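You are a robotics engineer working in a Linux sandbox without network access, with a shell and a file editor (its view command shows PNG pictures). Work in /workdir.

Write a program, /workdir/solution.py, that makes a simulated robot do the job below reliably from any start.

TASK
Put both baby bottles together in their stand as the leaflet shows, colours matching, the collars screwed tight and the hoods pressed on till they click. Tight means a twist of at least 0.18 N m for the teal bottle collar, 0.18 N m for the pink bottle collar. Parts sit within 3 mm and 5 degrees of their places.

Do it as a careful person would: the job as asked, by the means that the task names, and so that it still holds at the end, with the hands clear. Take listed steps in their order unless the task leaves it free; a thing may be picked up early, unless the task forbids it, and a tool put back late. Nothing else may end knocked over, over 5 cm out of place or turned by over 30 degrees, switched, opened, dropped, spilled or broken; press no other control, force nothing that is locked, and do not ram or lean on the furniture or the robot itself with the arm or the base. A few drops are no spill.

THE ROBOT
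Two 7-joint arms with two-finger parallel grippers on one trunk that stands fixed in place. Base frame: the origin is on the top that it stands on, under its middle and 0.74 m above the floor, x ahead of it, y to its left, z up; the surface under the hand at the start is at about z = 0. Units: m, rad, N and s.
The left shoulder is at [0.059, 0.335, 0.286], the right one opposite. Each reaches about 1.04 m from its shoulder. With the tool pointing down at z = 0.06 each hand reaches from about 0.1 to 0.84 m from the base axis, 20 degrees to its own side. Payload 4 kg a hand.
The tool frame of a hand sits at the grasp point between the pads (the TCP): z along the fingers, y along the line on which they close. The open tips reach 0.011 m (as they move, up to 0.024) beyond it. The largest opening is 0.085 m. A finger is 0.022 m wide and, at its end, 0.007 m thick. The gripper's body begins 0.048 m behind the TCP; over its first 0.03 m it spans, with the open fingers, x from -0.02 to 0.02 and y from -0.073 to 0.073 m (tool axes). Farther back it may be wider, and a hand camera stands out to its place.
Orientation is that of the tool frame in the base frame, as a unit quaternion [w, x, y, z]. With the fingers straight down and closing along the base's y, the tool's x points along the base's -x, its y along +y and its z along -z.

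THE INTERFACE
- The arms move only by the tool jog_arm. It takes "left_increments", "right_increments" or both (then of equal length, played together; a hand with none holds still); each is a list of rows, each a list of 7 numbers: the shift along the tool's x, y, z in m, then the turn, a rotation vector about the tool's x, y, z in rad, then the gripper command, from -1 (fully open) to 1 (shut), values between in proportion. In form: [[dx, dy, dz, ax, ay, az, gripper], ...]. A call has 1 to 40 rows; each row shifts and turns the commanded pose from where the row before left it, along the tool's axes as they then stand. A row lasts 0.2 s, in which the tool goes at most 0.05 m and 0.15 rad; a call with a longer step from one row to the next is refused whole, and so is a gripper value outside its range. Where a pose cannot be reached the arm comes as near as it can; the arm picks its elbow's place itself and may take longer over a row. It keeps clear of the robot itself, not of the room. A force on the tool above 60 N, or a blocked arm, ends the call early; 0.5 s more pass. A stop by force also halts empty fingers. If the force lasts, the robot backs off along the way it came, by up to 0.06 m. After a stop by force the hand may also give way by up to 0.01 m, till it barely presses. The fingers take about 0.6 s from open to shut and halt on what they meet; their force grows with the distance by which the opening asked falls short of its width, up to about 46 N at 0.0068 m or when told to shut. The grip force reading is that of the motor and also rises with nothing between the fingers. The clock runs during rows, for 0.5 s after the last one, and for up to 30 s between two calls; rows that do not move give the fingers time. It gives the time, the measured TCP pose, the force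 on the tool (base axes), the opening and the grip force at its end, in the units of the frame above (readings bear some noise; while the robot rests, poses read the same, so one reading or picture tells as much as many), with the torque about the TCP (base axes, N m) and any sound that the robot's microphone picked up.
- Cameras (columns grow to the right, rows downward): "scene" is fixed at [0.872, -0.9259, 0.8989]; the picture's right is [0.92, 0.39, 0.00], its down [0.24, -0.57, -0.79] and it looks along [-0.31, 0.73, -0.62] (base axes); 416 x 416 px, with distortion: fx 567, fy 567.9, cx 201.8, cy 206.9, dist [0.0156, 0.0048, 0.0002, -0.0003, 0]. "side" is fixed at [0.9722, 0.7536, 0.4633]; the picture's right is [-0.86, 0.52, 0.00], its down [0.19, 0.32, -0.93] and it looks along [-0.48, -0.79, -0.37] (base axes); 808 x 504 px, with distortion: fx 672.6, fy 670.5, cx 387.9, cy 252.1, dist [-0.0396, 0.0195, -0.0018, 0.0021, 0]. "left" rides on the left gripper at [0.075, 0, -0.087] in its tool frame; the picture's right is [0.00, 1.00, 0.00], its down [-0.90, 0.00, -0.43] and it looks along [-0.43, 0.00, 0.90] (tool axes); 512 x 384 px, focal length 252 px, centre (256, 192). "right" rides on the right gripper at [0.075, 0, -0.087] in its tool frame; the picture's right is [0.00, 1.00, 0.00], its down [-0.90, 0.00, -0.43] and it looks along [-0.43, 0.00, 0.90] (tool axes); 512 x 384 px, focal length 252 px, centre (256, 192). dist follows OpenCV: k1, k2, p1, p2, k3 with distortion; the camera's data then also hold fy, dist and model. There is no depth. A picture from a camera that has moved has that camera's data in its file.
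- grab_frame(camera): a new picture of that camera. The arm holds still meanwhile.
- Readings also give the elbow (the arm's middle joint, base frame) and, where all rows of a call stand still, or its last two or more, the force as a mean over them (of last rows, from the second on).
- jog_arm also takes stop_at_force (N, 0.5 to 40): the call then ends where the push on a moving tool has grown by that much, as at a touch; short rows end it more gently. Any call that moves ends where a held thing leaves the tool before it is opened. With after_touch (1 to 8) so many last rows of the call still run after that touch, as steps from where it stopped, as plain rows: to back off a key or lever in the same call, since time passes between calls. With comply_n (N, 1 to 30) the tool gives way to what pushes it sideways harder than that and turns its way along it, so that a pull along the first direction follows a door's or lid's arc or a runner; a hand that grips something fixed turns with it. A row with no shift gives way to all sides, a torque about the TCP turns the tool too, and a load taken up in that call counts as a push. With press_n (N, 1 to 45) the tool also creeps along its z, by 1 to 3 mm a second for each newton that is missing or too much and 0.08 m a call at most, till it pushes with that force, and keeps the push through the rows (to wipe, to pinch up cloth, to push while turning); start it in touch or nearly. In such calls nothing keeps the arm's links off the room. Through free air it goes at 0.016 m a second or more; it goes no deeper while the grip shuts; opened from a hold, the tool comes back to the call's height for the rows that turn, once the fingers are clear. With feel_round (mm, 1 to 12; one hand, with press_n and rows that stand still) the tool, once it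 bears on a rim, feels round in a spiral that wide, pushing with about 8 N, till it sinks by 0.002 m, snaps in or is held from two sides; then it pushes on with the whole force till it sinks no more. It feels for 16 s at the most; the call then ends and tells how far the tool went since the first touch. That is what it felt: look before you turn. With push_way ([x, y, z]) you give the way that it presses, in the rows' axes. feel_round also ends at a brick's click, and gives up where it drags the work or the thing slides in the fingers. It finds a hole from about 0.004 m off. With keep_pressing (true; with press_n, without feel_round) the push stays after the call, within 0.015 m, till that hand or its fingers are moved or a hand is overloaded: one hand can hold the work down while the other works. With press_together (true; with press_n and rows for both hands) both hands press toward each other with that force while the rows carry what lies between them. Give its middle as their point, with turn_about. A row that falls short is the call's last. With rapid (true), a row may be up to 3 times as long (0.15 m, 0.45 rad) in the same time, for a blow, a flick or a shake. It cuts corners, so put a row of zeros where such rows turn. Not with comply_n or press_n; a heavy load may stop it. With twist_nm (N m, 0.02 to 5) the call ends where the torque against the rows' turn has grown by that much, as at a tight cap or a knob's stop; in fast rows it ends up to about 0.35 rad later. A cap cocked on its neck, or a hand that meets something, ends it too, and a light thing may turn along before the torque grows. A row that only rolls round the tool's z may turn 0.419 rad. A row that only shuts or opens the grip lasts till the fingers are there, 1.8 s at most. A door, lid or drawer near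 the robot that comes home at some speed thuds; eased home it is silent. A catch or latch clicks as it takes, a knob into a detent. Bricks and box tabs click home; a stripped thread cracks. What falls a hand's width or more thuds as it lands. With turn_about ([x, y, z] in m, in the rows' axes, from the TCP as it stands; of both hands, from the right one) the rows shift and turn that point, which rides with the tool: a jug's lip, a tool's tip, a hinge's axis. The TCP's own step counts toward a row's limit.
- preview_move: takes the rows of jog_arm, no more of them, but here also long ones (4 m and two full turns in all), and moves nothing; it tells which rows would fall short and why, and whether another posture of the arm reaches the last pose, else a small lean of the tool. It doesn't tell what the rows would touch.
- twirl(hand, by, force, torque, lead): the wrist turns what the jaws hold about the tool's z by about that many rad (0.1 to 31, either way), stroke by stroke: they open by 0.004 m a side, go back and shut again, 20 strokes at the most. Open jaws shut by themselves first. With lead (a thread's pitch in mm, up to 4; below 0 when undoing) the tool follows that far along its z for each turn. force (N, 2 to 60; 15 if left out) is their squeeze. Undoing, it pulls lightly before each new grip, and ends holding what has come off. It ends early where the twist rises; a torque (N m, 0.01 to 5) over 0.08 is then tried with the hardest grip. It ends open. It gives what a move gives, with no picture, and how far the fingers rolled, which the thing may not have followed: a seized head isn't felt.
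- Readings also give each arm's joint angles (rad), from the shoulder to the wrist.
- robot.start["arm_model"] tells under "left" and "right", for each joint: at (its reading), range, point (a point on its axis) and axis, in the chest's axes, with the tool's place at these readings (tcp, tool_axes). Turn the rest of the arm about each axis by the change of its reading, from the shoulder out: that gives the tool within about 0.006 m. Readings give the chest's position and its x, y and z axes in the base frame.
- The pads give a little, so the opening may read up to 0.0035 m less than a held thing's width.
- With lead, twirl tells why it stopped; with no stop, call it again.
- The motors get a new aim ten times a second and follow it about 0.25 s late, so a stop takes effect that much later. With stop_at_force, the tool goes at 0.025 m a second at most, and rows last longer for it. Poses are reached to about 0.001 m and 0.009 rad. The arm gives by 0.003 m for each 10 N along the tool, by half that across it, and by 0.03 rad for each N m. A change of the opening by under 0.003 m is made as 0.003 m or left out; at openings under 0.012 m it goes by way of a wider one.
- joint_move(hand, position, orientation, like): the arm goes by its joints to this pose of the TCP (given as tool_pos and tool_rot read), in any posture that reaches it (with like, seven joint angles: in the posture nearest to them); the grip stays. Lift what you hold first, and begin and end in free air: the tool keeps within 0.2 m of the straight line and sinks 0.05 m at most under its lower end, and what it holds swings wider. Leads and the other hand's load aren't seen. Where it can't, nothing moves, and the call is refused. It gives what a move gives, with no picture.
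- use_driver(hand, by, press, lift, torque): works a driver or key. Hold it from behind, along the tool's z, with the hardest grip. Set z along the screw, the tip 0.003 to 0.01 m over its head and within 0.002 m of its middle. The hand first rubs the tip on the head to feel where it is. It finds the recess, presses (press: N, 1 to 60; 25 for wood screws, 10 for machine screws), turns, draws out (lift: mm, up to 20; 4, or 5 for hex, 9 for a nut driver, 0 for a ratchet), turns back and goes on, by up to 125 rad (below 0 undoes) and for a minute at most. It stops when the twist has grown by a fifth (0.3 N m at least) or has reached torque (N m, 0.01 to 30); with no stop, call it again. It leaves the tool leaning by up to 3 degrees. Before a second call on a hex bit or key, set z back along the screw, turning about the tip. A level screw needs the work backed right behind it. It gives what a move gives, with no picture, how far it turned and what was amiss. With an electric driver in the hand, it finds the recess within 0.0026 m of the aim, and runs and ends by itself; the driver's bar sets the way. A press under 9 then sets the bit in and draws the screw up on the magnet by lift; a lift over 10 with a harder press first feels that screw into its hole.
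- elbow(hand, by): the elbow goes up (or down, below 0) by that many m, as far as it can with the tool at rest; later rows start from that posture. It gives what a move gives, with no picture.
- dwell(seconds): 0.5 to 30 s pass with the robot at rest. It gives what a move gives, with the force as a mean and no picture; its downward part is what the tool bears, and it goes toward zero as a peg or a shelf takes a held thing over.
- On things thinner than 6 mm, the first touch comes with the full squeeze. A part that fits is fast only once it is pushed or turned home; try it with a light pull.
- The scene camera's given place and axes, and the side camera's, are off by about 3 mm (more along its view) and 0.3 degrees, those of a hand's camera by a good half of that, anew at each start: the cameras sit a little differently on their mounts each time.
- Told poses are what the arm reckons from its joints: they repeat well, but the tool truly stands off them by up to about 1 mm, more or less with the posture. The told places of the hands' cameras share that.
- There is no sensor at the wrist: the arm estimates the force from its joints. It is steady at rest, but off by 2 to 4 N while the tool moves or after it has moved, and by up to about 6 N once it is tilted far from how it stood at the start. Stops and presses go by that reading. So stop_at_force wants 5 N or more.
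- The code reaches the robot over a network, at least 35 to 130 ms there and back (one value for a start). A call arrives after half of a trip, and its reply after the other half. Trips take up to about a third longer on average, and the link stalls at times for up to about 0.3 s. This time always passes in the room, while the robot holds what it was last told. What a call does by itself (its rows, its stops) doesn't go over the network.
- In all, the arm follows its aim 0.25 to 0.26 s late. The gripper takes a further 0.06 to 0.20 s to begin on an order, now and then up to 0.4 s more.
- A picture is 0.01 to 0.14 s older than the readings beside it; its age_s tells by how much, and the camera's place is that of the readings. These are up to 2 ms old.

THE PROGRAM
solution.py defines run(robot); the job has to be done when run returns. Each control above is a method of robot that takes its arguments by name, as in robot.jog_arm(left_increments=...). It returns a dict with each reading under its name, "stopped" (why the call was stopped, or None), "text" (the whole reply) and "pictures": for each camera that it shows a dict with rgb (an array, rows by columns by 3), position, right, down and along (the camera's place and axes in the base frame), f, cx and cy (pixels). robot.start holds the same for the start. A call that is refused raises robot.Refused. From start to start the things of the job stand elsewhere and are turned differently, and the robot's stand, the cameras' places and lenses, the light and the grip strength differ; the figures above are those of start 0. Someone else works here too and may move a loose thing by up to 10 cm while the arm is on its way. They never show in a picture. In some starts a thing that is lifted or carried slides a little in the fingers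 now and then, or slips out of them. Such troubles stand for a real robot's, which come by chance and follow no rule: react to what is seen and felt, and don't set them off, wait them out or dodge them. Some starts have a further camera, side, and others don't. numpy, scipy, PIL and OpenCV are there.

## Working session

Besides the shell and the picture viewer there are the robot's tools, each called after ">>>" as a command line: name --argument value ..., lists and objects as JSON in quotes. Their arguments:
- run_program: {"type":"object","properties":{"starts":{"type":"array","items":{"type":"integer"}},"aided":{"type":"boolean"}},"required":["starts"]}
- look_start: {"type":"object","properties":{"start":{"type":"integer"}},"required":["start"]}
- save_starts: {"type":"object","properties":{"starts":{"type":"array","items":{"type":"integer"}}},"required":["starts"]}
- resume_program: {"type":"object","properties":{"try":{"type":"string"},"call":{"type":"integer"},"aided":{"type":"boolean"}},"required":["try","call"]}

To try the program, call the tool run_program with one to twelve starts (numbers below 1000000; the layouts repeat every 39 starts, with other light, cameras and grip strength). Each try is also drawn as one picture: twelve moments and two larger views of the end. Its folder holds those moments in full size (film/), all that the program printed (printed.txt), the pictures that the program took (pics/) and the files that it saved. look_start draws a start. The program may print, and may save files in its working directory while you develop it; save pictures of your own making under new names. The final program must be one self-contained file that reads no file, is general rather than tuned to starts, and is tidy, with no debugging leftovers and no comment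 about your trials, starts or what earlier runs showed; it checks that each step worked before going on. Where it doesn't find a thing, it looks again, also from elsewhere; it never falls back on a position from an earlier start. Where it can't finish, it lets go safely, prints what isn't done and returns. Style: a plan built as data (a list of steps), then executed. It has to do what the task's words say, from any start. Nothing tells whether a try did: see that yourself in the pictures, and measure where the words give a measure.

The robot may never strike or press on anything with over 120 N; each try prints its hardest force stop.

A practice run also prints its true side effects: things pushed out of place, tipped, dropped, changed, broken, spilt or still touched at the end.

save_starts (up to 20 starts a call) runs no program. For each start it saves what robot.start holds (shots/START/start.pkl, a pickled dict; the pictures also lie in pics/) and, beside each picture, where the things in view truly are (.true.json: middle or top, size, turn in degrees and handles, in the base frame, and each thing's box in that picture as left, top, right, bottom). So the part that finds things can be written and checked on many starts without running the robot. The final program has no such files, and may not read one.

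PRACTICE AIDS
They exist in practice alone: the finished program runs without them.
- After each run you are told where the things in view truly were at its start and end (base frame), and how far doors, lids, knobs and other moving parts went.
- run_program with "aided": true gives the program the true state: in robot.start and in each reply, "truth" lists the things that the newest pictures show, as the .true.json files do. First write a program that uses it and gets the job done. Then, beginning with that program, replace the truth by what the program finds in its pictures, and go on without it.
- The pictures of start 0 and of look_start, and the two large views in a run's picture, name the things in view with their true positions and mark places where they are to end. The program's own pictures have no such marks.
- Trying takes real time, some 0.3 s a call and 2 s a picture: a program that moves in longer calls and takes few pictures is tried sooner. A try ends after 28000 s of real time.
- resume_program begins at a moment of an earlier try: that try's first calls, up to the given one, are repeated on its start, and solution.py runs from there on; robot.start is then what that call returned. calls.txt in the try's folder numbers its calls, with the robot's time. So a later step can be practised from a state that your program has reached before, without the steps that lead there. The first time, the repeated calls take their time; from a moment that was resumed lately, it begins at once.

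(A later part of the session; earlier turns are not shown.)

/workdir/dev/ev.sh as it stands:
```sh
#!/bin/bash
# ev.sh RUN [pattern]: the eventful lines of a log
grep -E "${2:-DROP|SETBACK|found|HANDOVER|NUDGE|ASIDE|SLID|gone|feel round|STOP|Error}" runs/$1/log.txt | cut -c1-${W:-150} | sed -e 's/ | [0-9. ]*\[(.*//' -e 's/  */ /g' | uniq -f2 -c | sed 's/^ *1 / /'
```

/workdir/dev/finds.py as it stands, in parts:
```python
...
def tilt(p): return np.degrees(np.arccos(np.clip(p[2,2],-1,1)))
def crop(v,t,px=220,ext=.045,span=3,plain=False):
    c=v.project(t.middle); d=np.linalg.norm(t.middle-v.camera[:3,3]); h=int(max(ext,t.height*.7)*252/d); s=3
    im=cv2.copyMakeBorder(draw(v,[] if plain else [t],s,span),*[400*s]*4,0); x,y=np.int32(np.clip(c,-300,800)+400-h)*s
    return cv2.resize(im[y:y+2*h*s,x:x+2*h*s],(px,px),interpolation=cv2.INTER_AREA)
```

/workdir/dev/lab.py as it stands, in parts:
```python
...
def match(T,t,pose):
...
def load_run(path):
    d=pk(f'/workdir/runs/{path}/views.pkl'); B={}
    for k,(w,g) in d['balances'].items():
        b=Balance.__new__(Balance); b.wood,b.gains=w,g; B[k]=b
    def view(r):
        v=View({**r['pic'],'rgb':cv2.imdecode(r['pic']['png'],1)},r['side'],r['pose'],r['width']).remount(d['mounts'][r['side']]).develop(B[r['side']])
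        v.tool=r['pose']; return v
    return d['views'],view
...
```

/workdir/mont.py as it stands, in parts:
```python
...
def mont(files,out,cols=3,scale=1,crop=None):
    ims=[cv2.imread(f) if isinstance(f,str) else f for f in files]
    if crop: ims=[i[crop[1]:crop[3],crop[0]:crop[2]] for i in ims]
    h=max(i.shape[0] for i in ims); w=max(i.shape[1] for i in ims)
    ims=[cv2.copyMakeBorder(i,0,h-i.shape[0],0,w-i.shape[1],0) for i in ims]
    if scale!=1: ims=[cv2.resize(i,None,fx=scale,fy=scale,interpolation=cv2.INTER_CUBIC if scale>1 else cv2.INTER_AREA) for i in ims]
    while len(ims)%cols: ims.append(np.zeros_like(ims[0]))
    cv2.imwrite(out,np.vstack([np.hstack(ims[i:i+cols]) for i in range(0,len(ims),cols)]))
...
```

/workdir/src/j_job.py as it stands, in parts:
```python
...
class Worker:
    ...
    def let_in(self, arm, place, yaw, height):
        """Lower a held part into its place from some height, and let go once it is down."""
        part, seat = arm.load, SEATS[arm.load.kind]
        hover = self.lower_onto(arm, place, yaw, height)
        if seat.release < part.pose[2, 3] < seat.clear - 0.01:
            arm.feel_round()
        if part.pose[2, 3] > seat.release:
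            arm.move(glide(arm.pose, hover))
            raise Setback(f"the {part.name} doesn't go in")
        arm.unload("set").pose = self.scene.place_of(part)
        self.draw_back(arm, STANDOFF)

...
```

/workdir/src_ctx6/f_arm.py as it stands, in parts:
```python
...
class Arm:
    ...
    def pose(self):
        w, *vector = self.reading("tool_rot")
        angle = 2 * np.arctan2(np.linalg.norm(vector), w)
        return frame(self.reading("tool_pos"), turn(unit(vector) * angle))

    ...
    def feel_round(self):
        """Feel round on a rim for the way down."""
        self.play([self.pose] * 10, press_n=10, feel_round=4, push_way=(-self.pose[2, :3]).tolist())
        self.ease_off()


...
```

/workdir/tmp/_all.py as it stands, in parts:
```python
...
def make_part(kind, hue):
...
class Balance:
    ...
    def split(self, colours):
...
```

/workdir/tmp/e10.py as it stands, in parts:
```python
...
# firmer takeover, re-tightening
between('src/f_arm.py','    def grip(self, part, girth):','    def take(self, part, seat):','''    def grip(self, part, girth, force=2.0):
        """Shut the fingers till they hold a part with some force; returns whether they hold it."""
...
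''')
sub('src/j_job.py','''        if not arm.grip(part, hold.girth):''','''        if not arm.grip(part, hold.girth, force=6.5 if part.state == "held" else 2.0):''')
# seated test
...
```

>>> run_program --starts '[1018,1023,1025,1030,1036,1042,1043,1046]' --aided true

```text
start 1018: the program ran to its end; ended at 773 s after 473 calls; force stops 0; side effects: none; picture: runs/026_start1018/film.png
truly, at the start (base frame, m): bottle stand middle [0.462, -0.126, 0.015], turned 80.0 degrees; teal baby bottle middle [0.51, -0.431, 0.058], turned -172.0 degrees; bottle vent middle [0.444, -0.428, 0.063], turned 95.0 degrees; bottle nipple middle [0.617, -0.477, 0.026], turned 103.0 degrees; pink baby bottle middle [0.339, 0.066, 0.044], turned 27.0 degrees; bottle vent middle [0.444, 0.179, 0.063], turned 91.0 degrees; bottle nipple middle [0.537, 0.209, 0.03], turned -132.0 degrees; teal bottle collar middle [0.576, -0.283, 0.02], turned -31.0 degrees; teal bottle hood middle [0.396, -0.343, 0.034], turned 163.0 degrees; pink bottle collar middle [0.557, 0.036, 0.02], turned 80.0 degrees; pink bottle hood middle [0.652, 0.239, 0.03], turned 82.0 degrees; right bottle parts board middle [0.53, 0.131, 0.041], turned 91.0 degrees; left bottle parts board middle [0.524, -0.37, 0.041], turned 95.0 degrees; baby bottle leaflet middle [0.218, -0.036, 0.133], turned 92.0 degrees; small laundry bin middle [0.345, 0.385, 0.038], turned 90.0 degrees; orange t-shirt middle [0.333, 0.392, 0.033], its own corners (two of the hem, then the upper outer ends) [[0.388, 0.423, 0.006], [0.377, 0.357, 0.006], [0.352, 0.308, 0.008], [0.305, 0.416, 0.005]], the middle of its top edge [0.333, 0.33, 0.031], 21% lying open
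truly, at the end (base frame, m): bottle stand middle [0.463, -0.125, 0.015], turned 80.0 degrees; teal baby bottle middle [0.454, -0.178, 0.056], turned 14.0 degrees; bottle vent middle [0.454, -0.178, 0.079], turned -77.0 degrees; bottle nipple middle [0.455, -0.178, 0.128], turned 168.0 degrees; pink baby bottle middle [0.474, -0.071, 0.056], turned -100.0 degrees; bottle vent middle [0.474, -0.072, 0.079], turned -130.0 degrees; bottle nipple middle [0.474, -0.072, 0.128], turned -6.0 degrees; teal bottle collar middle [0.454, -0.178, 0.104], turned -60.0 degrees; teal bottle hood middle [0.454, -0.178, 0.133], turned -166.0 degrees; pink bottle collar middle [0.474, -0.071, 0.104], turned 23.0 degrees; pink bottle hood middle [0.474, -0.071, 0.133], turned 51.0 degrees; orange t-shirt middle [0.333, 0.392, 0.033], its own corners (two of the hem, then the upper outer ends) [[0.388, 0.423, 0.006], [0.377, 0.357, 0.006], [0.352, 0.308, 0.008], [0.305, 0.416, 0.005]], the middle of its top edge [0.333, 0.33, 0.031], 21% lying open; small laundry bin middle [0.345, 0.385, 0.038], turned 90.0 degrees; left bottle parts board middle [0.524, -0.37, 0.041], turned 95.0 degrees
setback: the teal nipple doesn't go in
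setback: the teal nipple doesn't go in
setback: the pink collar slipped out of the fingers
done: both bottles are put together

start 1023: the program ran to its end; ended at 808 s after 479 calls; force stops 0; side effects: none; picture: runs/026_start1023/film.png
truly, at the start (base frame, m): bottle stand middle [0.516, 0.01, 0.015], turned 168.0 degrees; teal baby bottle middle [0.417, -0.176, 0.058], turned -16.0 degrees; bottle vent middle [0.435, -0.312, 0.063], turned 91.0 degrees; bottle nipple middle [0.584, -0.356, 0.03], turned -10.0 degrees; pink baby bottle middle [0.351, 0.066, 0.026], turned -26.0 degrees; bottle vent middle [0.42, 0.277, 0.063], turned 91.0 degrees; bottle nipple middle [0.5, 0.319, 0.03], turned 67.0 degrees; teal bottle collar middle [0.592, -0.173, 0.02], turned 116.0 degrees; teal bottle hood middle [0.524, -0.285, 0.034], turned 114.0 degrees; pink bottle collar middle [0.645, 0.145, 0.016], turned 8.0 degrees; pink bottle hood middle [0.634, 0.294, 0.034], turned -165.0 degrees; right bottle parts board middle [0.506, 0.228, 0.041], turned 91.0 degrees; left bottle parts board middle [0.519, -0.26, 0.041], turned 91.0 degrees; baby bottle leaflet middle [0.218, -0.008, 0.133], turned 96.0 degrees; small laundry bin middle [0.345, 0.485, 0.038], turned 90.0 degrees; orange t-shirt middle [0.333, 0.492, 0.033], its own corners (two of the hem, then the upper outer ends) [[0.388, 0.523, 0.006], [0.377, 0.457, 0.006], [0.352, 0.408, 0.008], [0.305, 0.516, 0.005]], the middle of its top edge [0.333, 0.43, 0.031], 21% lying open
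truly, at the end (base frame, m): bottle stand middle [0.517, 0.009, 0.015], turned 167.0 degrees; teal baby bottle middle [0.572, -0.004, 0.056], turned 144.0 degrees; bottle vent middle [0.573, -0.004, 0.079], turned -65.0 degrees; bottle nipple middle [0.573, -0.003, 0.128], turned 175.0 degrees; pink baby bottle middle [0.464, 0.02, 0.056], turned -162.0 degrees; bottle vent middle [0.464, 0.02, 0.079], turned -146.0 degrees; bottle nipple middle [0.464, 0.019, 0.128], turned -173.0 degrees; teal bottle collar middle [0.572, -0.004, 0.104], turned 86.0 degrees; teal bottle hood middle [0.572, -0.004, 0.133], turned 147.0 degrees; pink bottle collar middle [0.464, 0.02, 0.104], turned -63.0 degrees; pink bottle hood middle [0.464, 0.02, 0.133], turned -149.0 degrees; orange t-shirt middle [0.333, 0.492, 0.033], its own corners (two of the hem, then the upper outer ends) [[0.388, 0.523, 0.006], [0.377, 0.457, 0.006], [0.352, 0.408, 0.008], [0.305, 0.516, 0.005]], the middle of its top edge [0.333, 0.43, 0.031], 21% lying open; small laundry bin middle [0.345, 0.485, 0.038], turned 90.0 degrees; left bottle parts board middle [0.519, -0.26, 0.041], turned 91.0 degrees; right bottle parts board middle [0.506, 0.228, 0.041], turned 91.0 degrees
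setback: the pink bottle has slid in the fingers
setback: the pink nipple slipped out of the fingers
setback: the pink hood slipped out of the fingers
done: both bottles are put together

start 1025: the program ran to its end; ended at 650 s after 381 calls; force stops 0; side effects: none; picture: runs/026_start1025/film.png
truly, at the start (base frame, m): bottle stand middle [0.519, -0.004, 0.015], turned -153.0 degrees; teal baby bottle middle [0.31, -0.019, 0.058], turned 53.0 degrees; bottle vent middle [0.208, -0.096, 0.063], turned 39.0 degrees; bottle nipple middle [0.21, -0.194, 0.028], turned -100.0 degrees; pink baby bottle middle [0.672, 0.256, 0.058], turned 5.0 degrees; bottle vent middle [0.625, 0.311, 0.063], turned 45.0 degrees; bottle nipple middle [0.665, 0.124, 0.03], turned -113.0 degrees; teal bottle collar middle [0.41, -0.163, 0.02], turned 48.0 degrees; teal bottle hood middle [0.358, -0.249, 0.034], turned -44.0 degrees; pink bottle collar middle [0.625, 0.177, 0.02], turned 45.0 degrees; pink bottle hood middle [0.817, 0.194, 0.03], turned -89.0 degrees; baby bottle leaflet middle [0.318, 0.295, 0.133], turned 45.0 degrees; right bottle parts board middle [0.649, 0.216, 0.041], turned 45.0 degrees; left bottle parts board middle [0.3, -0.131, 0.041], turned 39.0 degrees; small laundry bin middle [0.728, 0.524, 0.038], turned 45.0 degrees; orange t-shirt middle [0.724, 0.537, 0.033], its own corners (two of the hem, then the upper outer ends) [[0.785, 0.52, 0.006], [0.731, 0.481, 0.006], [0.678, 0.464, 0.008], [0.722, 0.573, 0.005]], the middle of its top edge [0.681, 0.493, 0.031], 21% lying open
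truly, at the end (base frame, m): bottle stand middle [0.522, -0.005, 0.015], turned -154.0 degrees; teal baby bottle middle [0.571, 0.019, 0.056], turned -162.0 degrees; bottle vent middle [0.571, 0.019, 0.079], turned 169.0 degrees; bottle nipple middle [0.571, 0.019, 0.128], turned 154.0 degrees; pink baby bottle middle [0.473, -0.029, 0.056], turned 119.0 degrees; bottle vent middle [0.472, -0.03, 0.079], turned 148.0 degrees; bottle nipple middle [0.472, -0.03, 0.128], turned 18.0 degrees; teal bottle collar middle [0.571, 0.019, 0.104], turned 136.0 degrees; teal bottle hood middle [0.571, 0.019, 0.133], turned -28.0 degrees; pink bottle collar middle [0.473, -0.029, 0.104], turned -30.0 degrees; pink bottle hood middle [0.473, -0.029, 0.133], turned -124.0 degrees; baby bottle leaflet middle [0.318, 0.295, 0.133], turned 45.0 degrees; orange t-shirt middle [0.724, 0.537, 0.033], its own corners (two of the hem, then the upper outer ends) [[0.785, 0.52, 0.006], [0.731, 0.481, 0.006], [0.678, 0.464, 0.008], [0.722, 0.573, 0.005]], the middle of its top edge [0.681, 0.493, 0.031], 21% lying open; small laundry bin middle [0.728, 0.524, 0.038], turned 45.0 degrees
done: both bottles are put together

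start 1030: the program ran to its end; ended at 705 s after 392 calls; force stops 0; side effects: none; picture: runs/026_start1030/film.png
truly, at the start (base frame, m): bottle stand middle [0.57, -0.116, 0.015], turned 23.0 degrees; teal baby bottle middle [0.307, -0.342, 0.026], turned -111.0 degrees; bottle vent middle [0.435, -0.467, 0.063], turned 91.0 degrees; bottle nipple middle [0.522, -0.443, 0.03], turned 10.0 degrees; pink baby bottle middle [0.658, 0.05, 0.058], turned 117.0 degrees; bottle vent middle [0.47, 0.186, 0.063], turned 88.0 degrees; bottle nipple middle [0.409, 0.118, 0.027], turned 96.0 degrees; teal bottle collar middle [0.574, -0.361, 0.02], turned 68.0 degrees; teal bottle hood middle [0.665, -0.354, 0.031], turned -18.0 degrees; pink bottle collar middle [0.536, 0.064, 0.02], turned 23.0 degrees; pink bottle hood middle [0.659, 0.189, 0.034], turned -80.0 degrees; right bottle parts board middle [0.553, 0.133, 0.041], turned 88.0 degrees; left bottle parts board middle [0.519, -0.416, 0.041], turned 91.0 degrees; baby bottle leaflet middle [0.228, -0.051, 0.133], turned 90.0 degrees; small laundry bin middle [0.345, 0.385, 0.038], turned 90.0 degrees; orange t-shirt middle [0.333, 0.392, 0.033], its own corners (two of the hem, then the upper outer ends) [[0.388, 0.423, 0.006], [0.377, 0.357, 0.006], [0.352, 0.308, 0.008], [0.305, 0.416, 0.005]], the middle of its top edge [0.333, 0.33, 0.031], 21% lying open
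truly, at the end (base frame, m): bottle stand middle [0.574, -0.115, 0.015], turned 22.0 degrees; teal baby bottle middle [0.524, -0.136, 0.056], turned -94.0 degrees; bottle vent middle [0.525, -0.136, 0.079], turned -75.0 degrees; bottle nipple middle [0.525, -0.136, 0.128], turned -154.0 degrees; pink baby bottle middle [0.626, -0.094, 0.056], turned -88.0 degrees; bottle vent middle [0.625, -0.094, 0.079], turned -140.0 degrees; bottle nipple middle [0.625, -0.094, 0.128], turned -6.0 degrees; teal bottle collar middle [0.524, -0.136, 0.104], turned 69.0 degrees; teal bottle hood middle [0.524, -0.136, 0.133], turned 16.0 degrees; pink bottle collar middle [0.626, -0.094, 0.104], turned -29.0 degrees; pink bottle hood middle [0.626, -0.094, 0.133], turned -94.0 degrees; orange t-shirt middle [0.333, 0.392, 0.033], its own corners (two of the hem, then the upper outer ends) [[0.388, 0.423, 0.006], [0.377, 0.357, 0.006], [0.352, 0.308, 0.008], [0.305, 0.416, 0.005]], the middle of its top edge [0.333, 0.33, 0.031], 21% lying open; left bottle parts board middle [0.519, -0.416, 0.041], turned 91.0 degrees; small laundry bin middle [0.345, 0.385, 0.038], turned 90.0 degrees
done: both bottles are put together

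start 1036: the program ran to its end; ended at 704 s after 419 calls; force stops 0; side effects: none; picture: runs/026_start1036/film.png
truly, at the start (base frame, m): bottle stand middle [0.504, -0.007, 0.015], turned 159.0 degrees; teal baby bottle middle [0.431, -0.172, 0.058], turned -117.0 degrees; bottle vent middle [0.448, -0.321, 0.063], turned 82.0 degrees; bottle nipple middle [0.419, -0.38, 0.027], turned -90.0 degrees; pink baby bottle middle [0.351, 0.088, 0.026], turned -8.0 degrees; bottle vent middle [0.435, 0.28, 0.063], turned 90.0 degrees; bottle nipple middle [0.576, 0.28, 0.03], turned -4.0 degrees; teal bottle collar middle [0.628, -0.19, 0.018], turned -55.0 degrees; teal bottle hood middle [0.51, -0.234, 0.034], turned 169.0 degrees; pink bottle collar middle [0.657, 0.296, 0.018], turned -133.0 degrees; pink bottle hood middle [0.638, 0.142, 0.032], turned -30.0 degrees; left bottle parts board middle [0.539, -0.283, 0.041], turned 82.0 degrees; right bottle parts board middle [0.52, 0.23, 0.041], turned 90.0 degrees; baby bottle leaflet middle [0.232, 0.042, 0.133], turned 89.0 degrees; small laundry bin middle [0.345, 0.485, 0.038], turned 90.0 degrees; orange t-shirt middle [0.333, 0.492, 0.033], its own corners (two of the hem, then the upper outer ends) [[0.388, 0.523, 0.006], [0.377, 0.457, 0.006], [0.352, 0.408, 0.008], [0.305, 0.516, 0.005]], the middle of its top edge [0.333, 0.43, 0.031], 21% lying open
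truly, at the end (base frame, m): bottle stand middle [0.507, -0.005, 0.015], turned 158.0 degrees; teal baby bottle middle [0.558, -0.025, 0.056], turned 67.0 degrees; bottle vent middle [0.558, -0.024, 0.079], turned -78.0 degrees; bottle nipple middle [0.559, -0.024, 0.128], turned -175.0 degrees; pink baby bottle middle [0.456, 0.015, 0.056], turned 146.0 degrees; bottle vent middle [0.457, 0.015, 0.079], turned -141.0 degrees; bottle nipple middle [0.457, 0.015, 0.128], turned 81.0 degrees; teal bottle collar middle [0.558, -0.025, 0.104], turned -90.0 degrees; teal bottle hood middle [0.558, -0.025, 0.133], turned -175.0 degrees; pink bottle collar middle [0.456, 0.015, 0.104], turned 149.0 degrees; pink bottle hood middle [0.456, 0.015, 0.133], turned -46.0 degrees; orange t-shirt middle [0.333, 0.492, 0.033], its own corners (two of the hem, then the upper outer ends) [[0.388, 0.523, 0.006], [0.377, 0.457, 0.006], [0.352, 0.408, 0.008], [0.305, 0.516, 0.005]], the middle of its top edge [0.333, 0.43, 0.031], 21% lying open; small laundry bin middle [0.345, 0.485, 0.038], turned 90.0 degrees; left bottle parts board middle [0.539, -0.283, 0.041], turned 82.0 degrees; right bottle parts board middle [0.52, 0.23, 0.041], turned 90.0 degrees
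setback: the pink nipple isn't where it was
done: both bottles are put together

start 1042: the program ran to its end; ended at 639 s after 386 calls; force stops 0; side effects: none; picture: runs/026_start1042/film.png
truly, at the start (base frame, m): bottle stand middle [0.414, 0.009, 0.015], turned 109.0 degrees; teal baby bottle middle [0.295, -0.161, 0.049], turned 117.0 degrees; bottle vent middle [0.385, -0.27, 0.063], turned 90.0 degrees; bottle nipple middle [0.457, -0.316, 0.03], turned 158.0 degrees; pink baby bottle middle [0.536, 0.25, 0.058], turned 7.0 degrees; bottle vent middle [0.399, 0.319, 0.063], turned 91.0 degrees; bottle nipple middle [0.604, 0.187, 0.03], turned -164.0 degrees; teal bottle collar middle [0.48, -0.175, 0.02], turned 90.0 degrees; teal bottle hood middle [0.567, -0.186, 0.034], turned -143.0 degrees; pink bottle collar middle [0.518, 0.173, 0.02], turned -81.0 degrees; pink bottle hood middle [0.601, 0.34, 0.034], turned -40.0 degrees; right bottle parts board middle [0.485, 0.27, 0.041], turned 91.0 degrees; left bottle parts board middle [0.47, -0.22, 0.041], turned 90.0 degrees; baby bottle leaflet middle [0.185, -0.019, 0.133], turned 88.0 degrees; small laundry bin middle [0.295, 0.535, 0.038], turned 90.0 degrees; orange t-shirt middle [0.283, 0.542, 0.033], its own corners (two of the hem, then the upper outer ends) [[0.338, 0.573, 0.006], [0.327, 0.507, 0.006], [0.302, 0.458, 0.008], [0.255, 0.566, 0.005]], the middle of its top edge [0.283, 0.48, 0.031], 21% lying open
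truly, at the end (base frame, m): bottle stand middle [0.417, 0.008, 0.015], turned 108.0 degrees; teal baby bottle middle [0.435, -0.045, 0.056], turned -96.0 degrees; bottle vent middle [0.435, -0.044, 0.079], turned -81.0 degrees; bottle nipple middle [0.435, -0.044, 0.128], turned 18.0 degrees; pink baby bottle middle [0.401, 0.06, 0.056], turned -116.0 degrees; bottle vent middle [0.401, 0.059, 0.079], turned -66.0 degrees; bottle nipple middle [0.4, 0.06, 0.128], turned 72.0 degrees; teal bottle collar middle [0.435, -0.045, 0.104], turned 60.0 degrees; teal bottle hood middle [0.435, -0.045, 0.133], turned -114.0 degrees; pink bottle collar middle [0.401, 0.06, 0.104], turned -37.0 degrees; pink bottle hood middle [0.401, 0.06, 0.133], turned -87.0 degrees; orange t-shirt middle [0.283, 0.542, 0.033], its own corners (two of the hem, then the upper outer ends) [[0.338, 0.573, 0.006], [0.327, 0.507, 0.006], [0.302, 0.458, 0.008], [0.255, 0.566, 0.005]], the middle of its top edge [0.283, 0.48, 0.031], 21% lying open; small laundry bin middle [0.295, 0.535, 0.038], turned 90.0 degrees; right bottle parts board middle [0.485, 0.27, 0.041], turned 91.0 degrees; left bottle parts board middle [0.47, -0.22, 0.041], turned 90.0 degrees
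done: both bottles are put together

start 1043: the program ran to its end; ended at 693 s after 399 calls; force stops 0; side effects: none; picture: runs/026_start1043/film.png
truly, at the start (base frame, m): bottle stand middle [0.484, -0.115, 0.015], turned 156.0 degrees; teal baby bottle middle [0.319, -0.215, 0.026], turned -91.0 degrees; bottle vent middle [0.435, -0.37, 0.063], turned 90.0 degrees; bottle nipple middle [0.665, -0.235, 0.026], turned 155.0 degrees; pink baby bottle middle [0.651, 0.116, 0.058], turned 22.0 degrees; bottle vent middle [0.442, 0.236, 0.063], turned 93.0 degrees; bottle nipple middle [0.643, 0.266, 0.03], turned 27.0 degrees; teal bottle collar middle [0.533, -0.299, 0.02], turned -161.0 degrees; teal bottle hood middle [0.662, -0.349, 0.032], turned -73.0 degrees; pink bottle collar middle [0.528, 0.126, 0.02], turned -114.0 degrees; pink bottle hood middle [0.437, 0.093, 0.034], turned -74.0 degrees; right bottle parts board middle [0.53, 0.191, 0.041], turned 93.0 degrees; left bottle parts board middle [0.52, -0.32, 0.041], turned 90.0 degrees; baby bottle leaflet middle [0.235, 0.007, 0.133], turned 98.0 degrees; small laundry bin middle [0.345, 0.435, 0.038], turned 90.0 degrees; orange t-shirt middle [0.333, 0.442, 0.033], its own corners (two of the hem, then the upper outer ends) [[0.388, 0.473, 0.006], [0.377, 0.407, 0.006], [0.352, 0.358, 0.008], [0.305, 0.466, 0.005]], the middle of its top edge [0.333, 0.38, 0.031], 21% lying open
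truly, at the end (base frame, m): bottle stand middle [0.488, -0.112, 0.015], turned 154.0 degrees; teal baby bottle middle [0.538, -0.137, 0.056], turned 124.0 degrees; bottle vent middle [0.538, -0.137, 0.079], turned 39.0 degrees; bottle nipple middle [0.538, -0.137, 0.128], turned 105.0 degrees; pink baby bottle middle [0.44, -0.088, 0.056], turned 158.0 degrees; bottle vent middle [0.44, -0.088, 0.079], turned -140.0 degrees; bottle nipple middle [0.439, -0.088, 0.128], turned 142.0 degrees; teal bottle collar middle [0.538, -0.137, 0.104], turned -57.0 degrees; teal bottle hood middle [0.538, -0.137, 0.133], turned -55.0 degrees; pink bottle collar middle [0.44, -0.088, 0.104], turned -161.0 degrees; pink bottle hood middle [0.44, -0.088, 0.133], turned -91.0 degrees; orange t-shirt middle [0.333, 0.442, 0.033], its own corners (two of the hem, then the upper outer ends) [[0.388, 0.473, 0.006], [0.377, 0.407, 0.006], [0.352, 0.358, 0.008], [0.305, 0.466, 0.005]], the middle of its top edge [0.333, 0.38, 0.031], 21% lying open; small laundry bin middle [0.345, 0.435, 0.038], turned 90.0 degrees; left bottle parts board middle [0.52, -0.32, 0.041], turned 90.0 degrees; right bottle parts board middle [0.53, 0.191, 0.041], turned 93.0 degrees
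done: both bottles are put together

start 1046: the program ran to its end; ended at 813 s after 427 calls; force stops 0; side effects: none; picture: runs/026_start1046/film.png
truly, at the start (base frame, m): bottle stand middle [0.443, -0.006, 0.015], turned -159.0 degrees; teal baby bottle middle [0.216, 0.001, 0.058], turned -63.0 degrees; bottle vent middle [0.152, -0.11, 0.063], turned 45.0 degrees; bottle nipple middle [0.371, -0.161, 0.03], turned -38.0 degrees; pink baby bottle middle [0.443, 0.14, 0.026], turned -44.0 degrees; bottle vent middle [0.576, 0.315, 0.063], turned 45.0 degrees; bottle nipple middle [0.617, 0.226, 0.03], turned -142.0 degrees; teal bottle collar middle [0.271, -0.278, 0.019], turned 26.0 degrees; teal bottle hood middle [0.169, -0.212, 0.032], turned 148.0 degrees; pink bottle collar middle [0.631, 0.061, 0.016], turned 61.0 degrees; pink bottle hood middle [0.755, 0.23, 0.031], turned -44.0 degrees; orange t-shirt middle [0.654, 0.537, 0.033], its own corners (two of the hem, then the upper outer ends) [[0.715, 0.52, 0.006], [0.661, 0.481, 0.006], [0.608, 0.464, 0.008], [0.651, 0.573, 0.005]], the middle of its top edge [0.61, 0.493, 0.031], 21% lying open; small laundry bin middle [0.658, 0.523, 0.038], turned 45.0 degrees; right bottle parts board middle [0.601, 0.219, 0.041], turned 45.0 degrees; baby bottle leaflet middle [0.259, 0.291, 0.133], turned 47.0 degrees; left bottle parts board middle [0.247, -0.134, 0.041], turned 45.0 degrees
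truly, at the end (base frame, m): bottle stand middle [0.446, -0.005, 0.015], turned -160.0 degrees; teal baby bottle middle [0.497, 0.013, 0.056], turned 78.0 degrees; bottle vent middle [0.497, 0.012, 0.079], turned 172.0 degrees; bottle nipple middle [0.497, 0.012, 0.128], turned 135.0 degrees; pink baby bottle middle [0.393, -0.023, 0.056], turned -161.0 degrees; bottle vent middle [0.393, -0.024, 0.079], turned 179.0 degrees; bottle nipple middle [0.393, -0.024, 0.128], turned -30.0 degrees; teal bottle collar middle [0.497, 0.013, 0.104], turned 36.0 degrees; teal bottle hood middle [0.497, 0.013, 0.133], turned -95.0 degrees; pink bottle collar middle [0.393, -0.023, 0.104], turned 39.0 degrees; pink bottle hood middle [0.393, -0.023, 0.133], turned -77.0 degrees; baby bottle leaflet middle [0.259, 0.291, 0.133], turned 47.0 degrees; orange t-shirt middle [0.654, 0.537, 0.033], its own corners (two of the hem, then the upper outer ends) [[0.715, 0.52, 0.006], [0.661, 0.481, 0.006], [0.608, 0.464, 0.008], [0.651, 0.573, 0.005]], the middle of its top edge [0.61, 0.493, 0.031], 21% lying open; small laundry bin middle [0.658, 0.523, 0.038], turned 45.0 degrees; right bottle parts board middle [0.601, 0.219, 0.041], turned 45.0 degrees
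setback: the pink nipple isn't where it was
setback: there is no way to set the teal collar down
done: both bottles are put together
```

```bash
cd /workdir; for s in 1018 1023 1036 1046; do echo == $s; dev/ev.sh 026_start$s; done; grep -n -B8 -A14 "doesn't go in" runs/026_start1018/log.txt | cut -c1-170 | head -60
```

```text
== 1018
  34.2 #26 HANDOVER left
      2  295.4 #172 SETBACK the teal nipple doesn't go in
  321.3 #194 ASIDE right
  393.0 #240 STOP stopped in row 6 (left hand): the held thing left the tool; the commanded pose is now the measured one
  394.5 #240 SETBACK the pink collar slipped out of the fingers
  421.0 #261 found loose [0.567 0.023 0.017] err -0.4 1.4 0.0 tilt 15/15
== 1023
  36.7 #26 HANDOVER left
  42.8 #30 in hand 2 err 0.1 -0.5 0.1 tilt 49/49 unmoved 0.39 best 0.61 of 45 err 0.1 -0.5 0.1 tilt 49/49 w 0.0504 gf 43.8 SLID [-1. -0.6 0.1] 3 d
  42.8 #30 SETBACK the pink bottle has slid in the fingers
  50.9 #35 HANDOVER left
  239.7 #147 STOP stopped in row 6 (left hand): the held thing left the tool; the commanded pose is now the measured one
  244.1 #149 SETBACK the pink nipple slipped out of the fingers
  270.8 #170 found loose [0.499 0.317 0.03 ] err -0.8 0.4 0.1 tilt 0/0
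  399.7 #240 feel round: foot z 99.4 [ 0.2 -1. 2.2]
  627.0 #371 STOP stopped in row 5 (left hand): the held thing left the tool; the commanded pose is now the measured one
  630.0 #372 SETBACK the pink hood slipped out of the fingers
  655.8 #393 found loose [0.622 0.351 0.028] err 0.0 -0.2 1.3 tilt 161/160
  671.7 #403 HANDOVER left
== 1036
  38.7 #26 HANDOVER left
  119.4 #71 STOP stopped in row 10 (right hand): it sank and bears again, or is held from two sides; the commanded pose is now the measured one
  122.4 #71 feel round: foot z 6.7 [-0.5 0.4 1.2]
  228.0 #135 SETBACK the pink nipple isn't where it was
  255.2 #156 found loose [0.522 0.296 0.03 ] err 0.0 0.0 0.1 tilt 0/0
  507.3 #294 feel round: foot z 98.7 [1.1 2.4 2.4]
== 1046
  46.8 #28 HANDOVER left
  264.5 #136 SETBACK the pink nipple isn't where it was
  290.4 #157 found loose [0.666 0.246 0.03 ] err 0.7 -0.1 0.1 tilt 0/0
  532.4 #289 SETBACK there is no way to set the teal collar down
67- 266.4 #155   confirm teal nipple 2 err -0.4 0.1 0.4 tilt 18/18 0.28 0.64
68- 266.4 #155   grasp op 20 right yaw -88 lean 18 rows 4 girth 0.032 slant 0
69- 268.8 #157   confirm teal nipple 3 err -0.2 -0.0 0.5 tilt 19/18 0.28 0.72
70- 273.6 #159   feel short 0.9 F [ 0.3 -2.5  0.6]
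71- 284.9 #166   confirm stand 2 err -0.8 0.4 0.0 tilt 0/0 0.95 0.95
72- 284.9 #166   stack [-0.3 -0.2 -0. ] 0.81 err -0.3 -0.1 -0.5 tilt 0/0
73- 290.5 #168   lower right slant 0
74- 294.4 #171   feel short 22.4 F [ 0.3 -0.3  1. ] foot z 126.5
75: 295.4 #172 SETBACK the teal nipple doesn't go in | 0.95 0.95 0.81 [(0.0524, 0.0), (0.0288, 41.7)]
76- 299.1 #176 SET_IN teal nipple held
77- 302.2 #180   seat True 0.91 0.91 129 fit err 0.1 -1.0 0.7 tilt 2/0 off [ 0.1 -1.2  1.2]
78- 307.2 #184   confirm stand 2 err -0.8 0.6 0.0 tilt 0/0 0.96 0.96
79- 307.2 #184   stack [-0.3 -0.2 -0. ] 0.79 err -0.3 0.3 -0.5 tilt 0/0
80- 312.7 #186   lower right slant 0
81- 316.6 #189   feel short 22.4 F [-0.6 -1.   1.2] foot z 126.4
82: 317.6 #190 SETBACK the teal nipple doesn't go in | 0.96 0.96 0.79 [(0.0624, 0.1), (0.0288, 42.1)]
83- 321.3 #194   ASIDE right
84- 324.2 #195   lower right slant 0
85- 328.6 #198   feel short 17.8 F [-0.6 -0.9  0.5] foot z 14.7
86- 331.1 #200 SET_IN teal nipple loose
87- 331.1 #200   grasp op 20 right yaw 180 lean 0 rows 1 girth 0.032 slant 0
88- 334.4 #204   confirm teal nipple 2 err -0.0 0.0 0.2 tilt 17/16 0.18 0.84
89- 334.4 #204   grasp op 20 right yaw -128 lean 17 rows 10 girth 0.032 slant 0
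90- 338.3 #206   confirm teal nipple 3 err -0.1 0.1 0.3 tilt 16/16 0.18 0.89
91- 343.4 #208   feel short 0.6 F [ 0.  -0.9  0.3]
92- 351.2 #215   seat True 0.90 0.88 125 fit err -0.9 -0.0 0.1 tilt 0/0 off [-0.9 -0.4  0.6]
93- 359.4 #219   confirm stand 2 err -0.2 0.4 0.0 tilt 0/0 0.86 0.98
94- 359.4 #219   stack [-0.8  0.  -0. ] 0.68 err -0.3 0.1 -0.5 tilt 0/0
95- 367.8 #221   lower right slant 0
96- 371.8 #223   feel short 4.0 F [-0.1 -0.8  0.4] foot z 108.0
```

```bash
cd /workdir && cat > tmp/g2.py <<'E'
from dev.finds import *
run=sys.argv[1]; a,b=int(sys.argv[2]),int(sys.argv[3])
R,view=load_run(run); ims=[]
for r in R:
    if a<=r['call']<=b:
        v=view(r); L=[(n,p,s) for n,(p,s) in r['things'].items() if s=='held']
        for n,p,s in L:
            hue,kind=n.split(); t=make_part(kind,hue); t.pose=p; t.state='held'
            x=match(r['truth'],t,p); print(r['call'],r['side'],n,x[0].round(1),x[1]['tilt'],round(tilt(p)))
            ims.append(crop(v,t,300,.06,span=0))
mont(ims,'tmp/m.png',4)
E
python3 -m tmp.g2 026_start1018 160 186; sed -n '/#28[0-9]/,/#300/p' runs/026_start1046/log.txt | cut -c1-170 | head -20
```

```text
165 left teal nipple [4.1 1.2 7. ] 0 0
166 right teal nipple [4.1 1.2 7. ] 0 0
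178 right teal nipple [4.6 2.1 6. ] 3 1
180 right teal nipple [5.  1.4 5.7] 3 0
183 left teal nipple [3.9 2.  5.8] 3 0
184 right teal nipple [3.9 2.  5.8] 3 0
 502.8 #280   confirm teal collar 3 err 1.0 0.2 0.1 tilt 21/18 0.27 0.45
 507.6 #282   feel short 0.6 F [ 0.5 -0.8  0.1]
 528.6 #288   in hand 2 err -0.4 -0.7 -0.1 tilt 0/1 unmoved 0.76 best 0.75 of 2 err -0.8 -0.6 0.8 tilt 0/1 w 0.0543 gf 41.9
 528.6 #288   confirm stand 2 err 0.8 0.5 0.0 tilt 0/0 0.90 0.90
 528.6 #288   stack [-2.2 -0.6  0. ] 0.65 err 0.1 -0.8 -0.0 tilt 0/0
 532.4 #289 SETBACK there is no way to set the teal collar down | 0.90 0.90 0.65 [(0.0757, 0.0), (0.0543, 41.4)]
 540.1 #293 SET_IN teal collar held
 556.6 #297   seat True 0.80 0.80 70 fit err 1.2 1.0 -0.1 tilt 0/0 off [-1.1  1.2 -0.1]
 570.7 #301   in hand 2 err 0.3 0.2 -0.4 tilt 0/1 unmoved 0.76 best 0.75 of 1 err 0.4 1.3 0.3 tilt 0/1 w 0.0543 gf 41.6
 570.7 #301   confirm stand 2 err -0.1 1.3 0.0 tilt 0/0 0.74 0.74
 570.7 #301   stack [-0.5 -0.9  0. ] 0.55 err 0.9 -0.1 -0.0 tilt 0/0
 579.8 #303   lower right slant 24
 585.8 #305   feel short 3.1 F [-1.3  1.8  5.3] foot z 99.9
 592.8 #311   seat True 0.85 0.85 149 fit err 0.3 1.2 -0.3 tilt 3/0 off [ 0.9 -0.7 -0.8]
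 592.8 #311 SCREW_TIGHT teal collar seated
 600.2 #313   square right [ 0.4  0.3  1.   1.5 -0.2  1.5  0.3] [-0.5  0.2 -0.2  1.5  0.   1.4 -0. ]
 604.5 #317   confirm stand 2 err 0.9 0.6 0.0 tilt 0/0 0.96 0.97
 604.5 #317   stack [ 0.4 -0.2 -0. ] 0.66 err 0.8 0.8 0.5 tilt 0/0
 611.7 #321   feel short 0.8 F [ 0.9 -0.3  1.3]
 615.9 #323   press 32 z 135.8 F [-5.6  5.5 31.9] T [0.22 0.49 0.01] w 0.0464 j7 -0.99 
```

View /workdir/tmp/m.png

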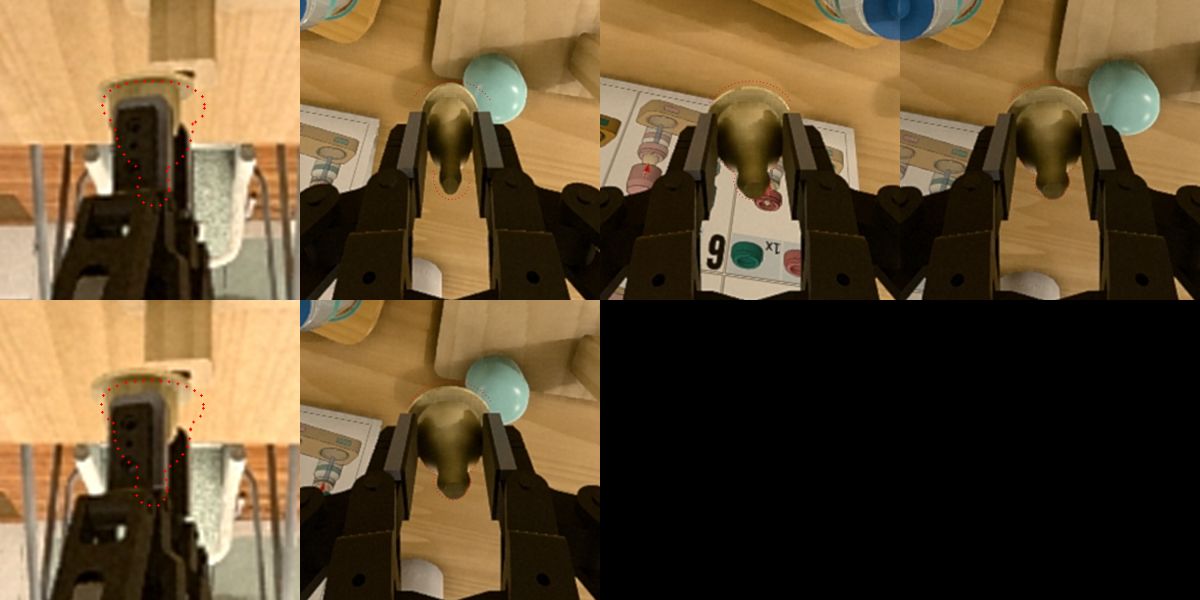

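```bash
cd /workdir && python3 - <<'E'
from dev.ed import *
sub('src/j_job.py','''        if seat.release < part.pose[2, 3] < seat.clear - 0.01:
            arm.feel_round()
''','''        if seat.release < part.pose[2, 3] < seat.clear - 0.004:
            arm.feel_round()
''')
sub('src/f_arm.py','press_n=10, feel_round=4,','press_n=10, feel_round=5,')
E
python3 build.py trace; grep -h "feel round" runs/02[1-6]*/log.txt | wc -l; grep -h -B2 "feel round" runs/02[3-6]*/log.txt | grep -E "feel" | cut -c1-90 | head -40
```

```text
2269 lines
15
 906.9 #537   feel short 10.1 F [ 1.3 -1.4  0. ] foot z 107.1
 925.4 #539   feel round: foot z 98.3 [ 2.7 -2.   0.5]
1314.7 #779   feel short 41.0 F [-0.6 -1.6 -0.7] foot z 147.0
1333.0 #781   feel round: foot z 146.9 [ 2.4 -1.6  2.5]
1354.9 #795   feel short 41.0 F [ 1.3 -0.6 -0.3] foot z 147.0
1373.2 #797   feel round: foot z 147.1 [ 2.4 -2.1  3.2]
 772.7 #480   feel short 17.5 F [-0.9 -1.7 -1.6] foot z 114.5
 789.9 #481   feel round: foot z 113.6 [-0.4 -0.3  4.6]
 863.0 #517   feel round: foot z 123.1 [-1.1  0.4  1.2]
 907.0 #536   feel round: foot z 145.0 [-1.4  1.9 -0.2]
 933.5 #554   feel short 54.6 F [-2.7  1.3  0.9] foot z 151.6
 951.4 #556   feel round: foot z 147.9 [-2.3  0.1  3.2]
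 136.6 #81   feel round: foot z 8.7 [-0.3  1.   1. ]
 253.2 #162   feel round: foot z 7.1 [1.1 6.  0.2]
 381.1 #238   feel short 11.5 F [ 0.8  1.2 -0.9] foot z 108.5
 399.7 #240   feel round: foot z 99.4 [ 0.2 -1.   2.2]
 303.4 #185   feel round: foot z 100.3 [-0.7  0.1  2. ]
 420.9 #253   feel short 12.3 F [-0.6  0.   2.3] foot z 109.3
 439.1 #255   feel round: foot z 100.1 [ 1.4 -0.4  3.5]
 150.6 #72   feel round: foot z 4.8 [-0.2  0.2  0.8]
 122.4 #71   feel round: foot z 6.7 [-0.5  0.4  1.2]
 489.0 #292   feel short 9.7 F [0.4 1.4 0.1] foot z 106.7
 507.3 #294   feel round: foot z 98.7 [1.1 2.4 2.4]
```

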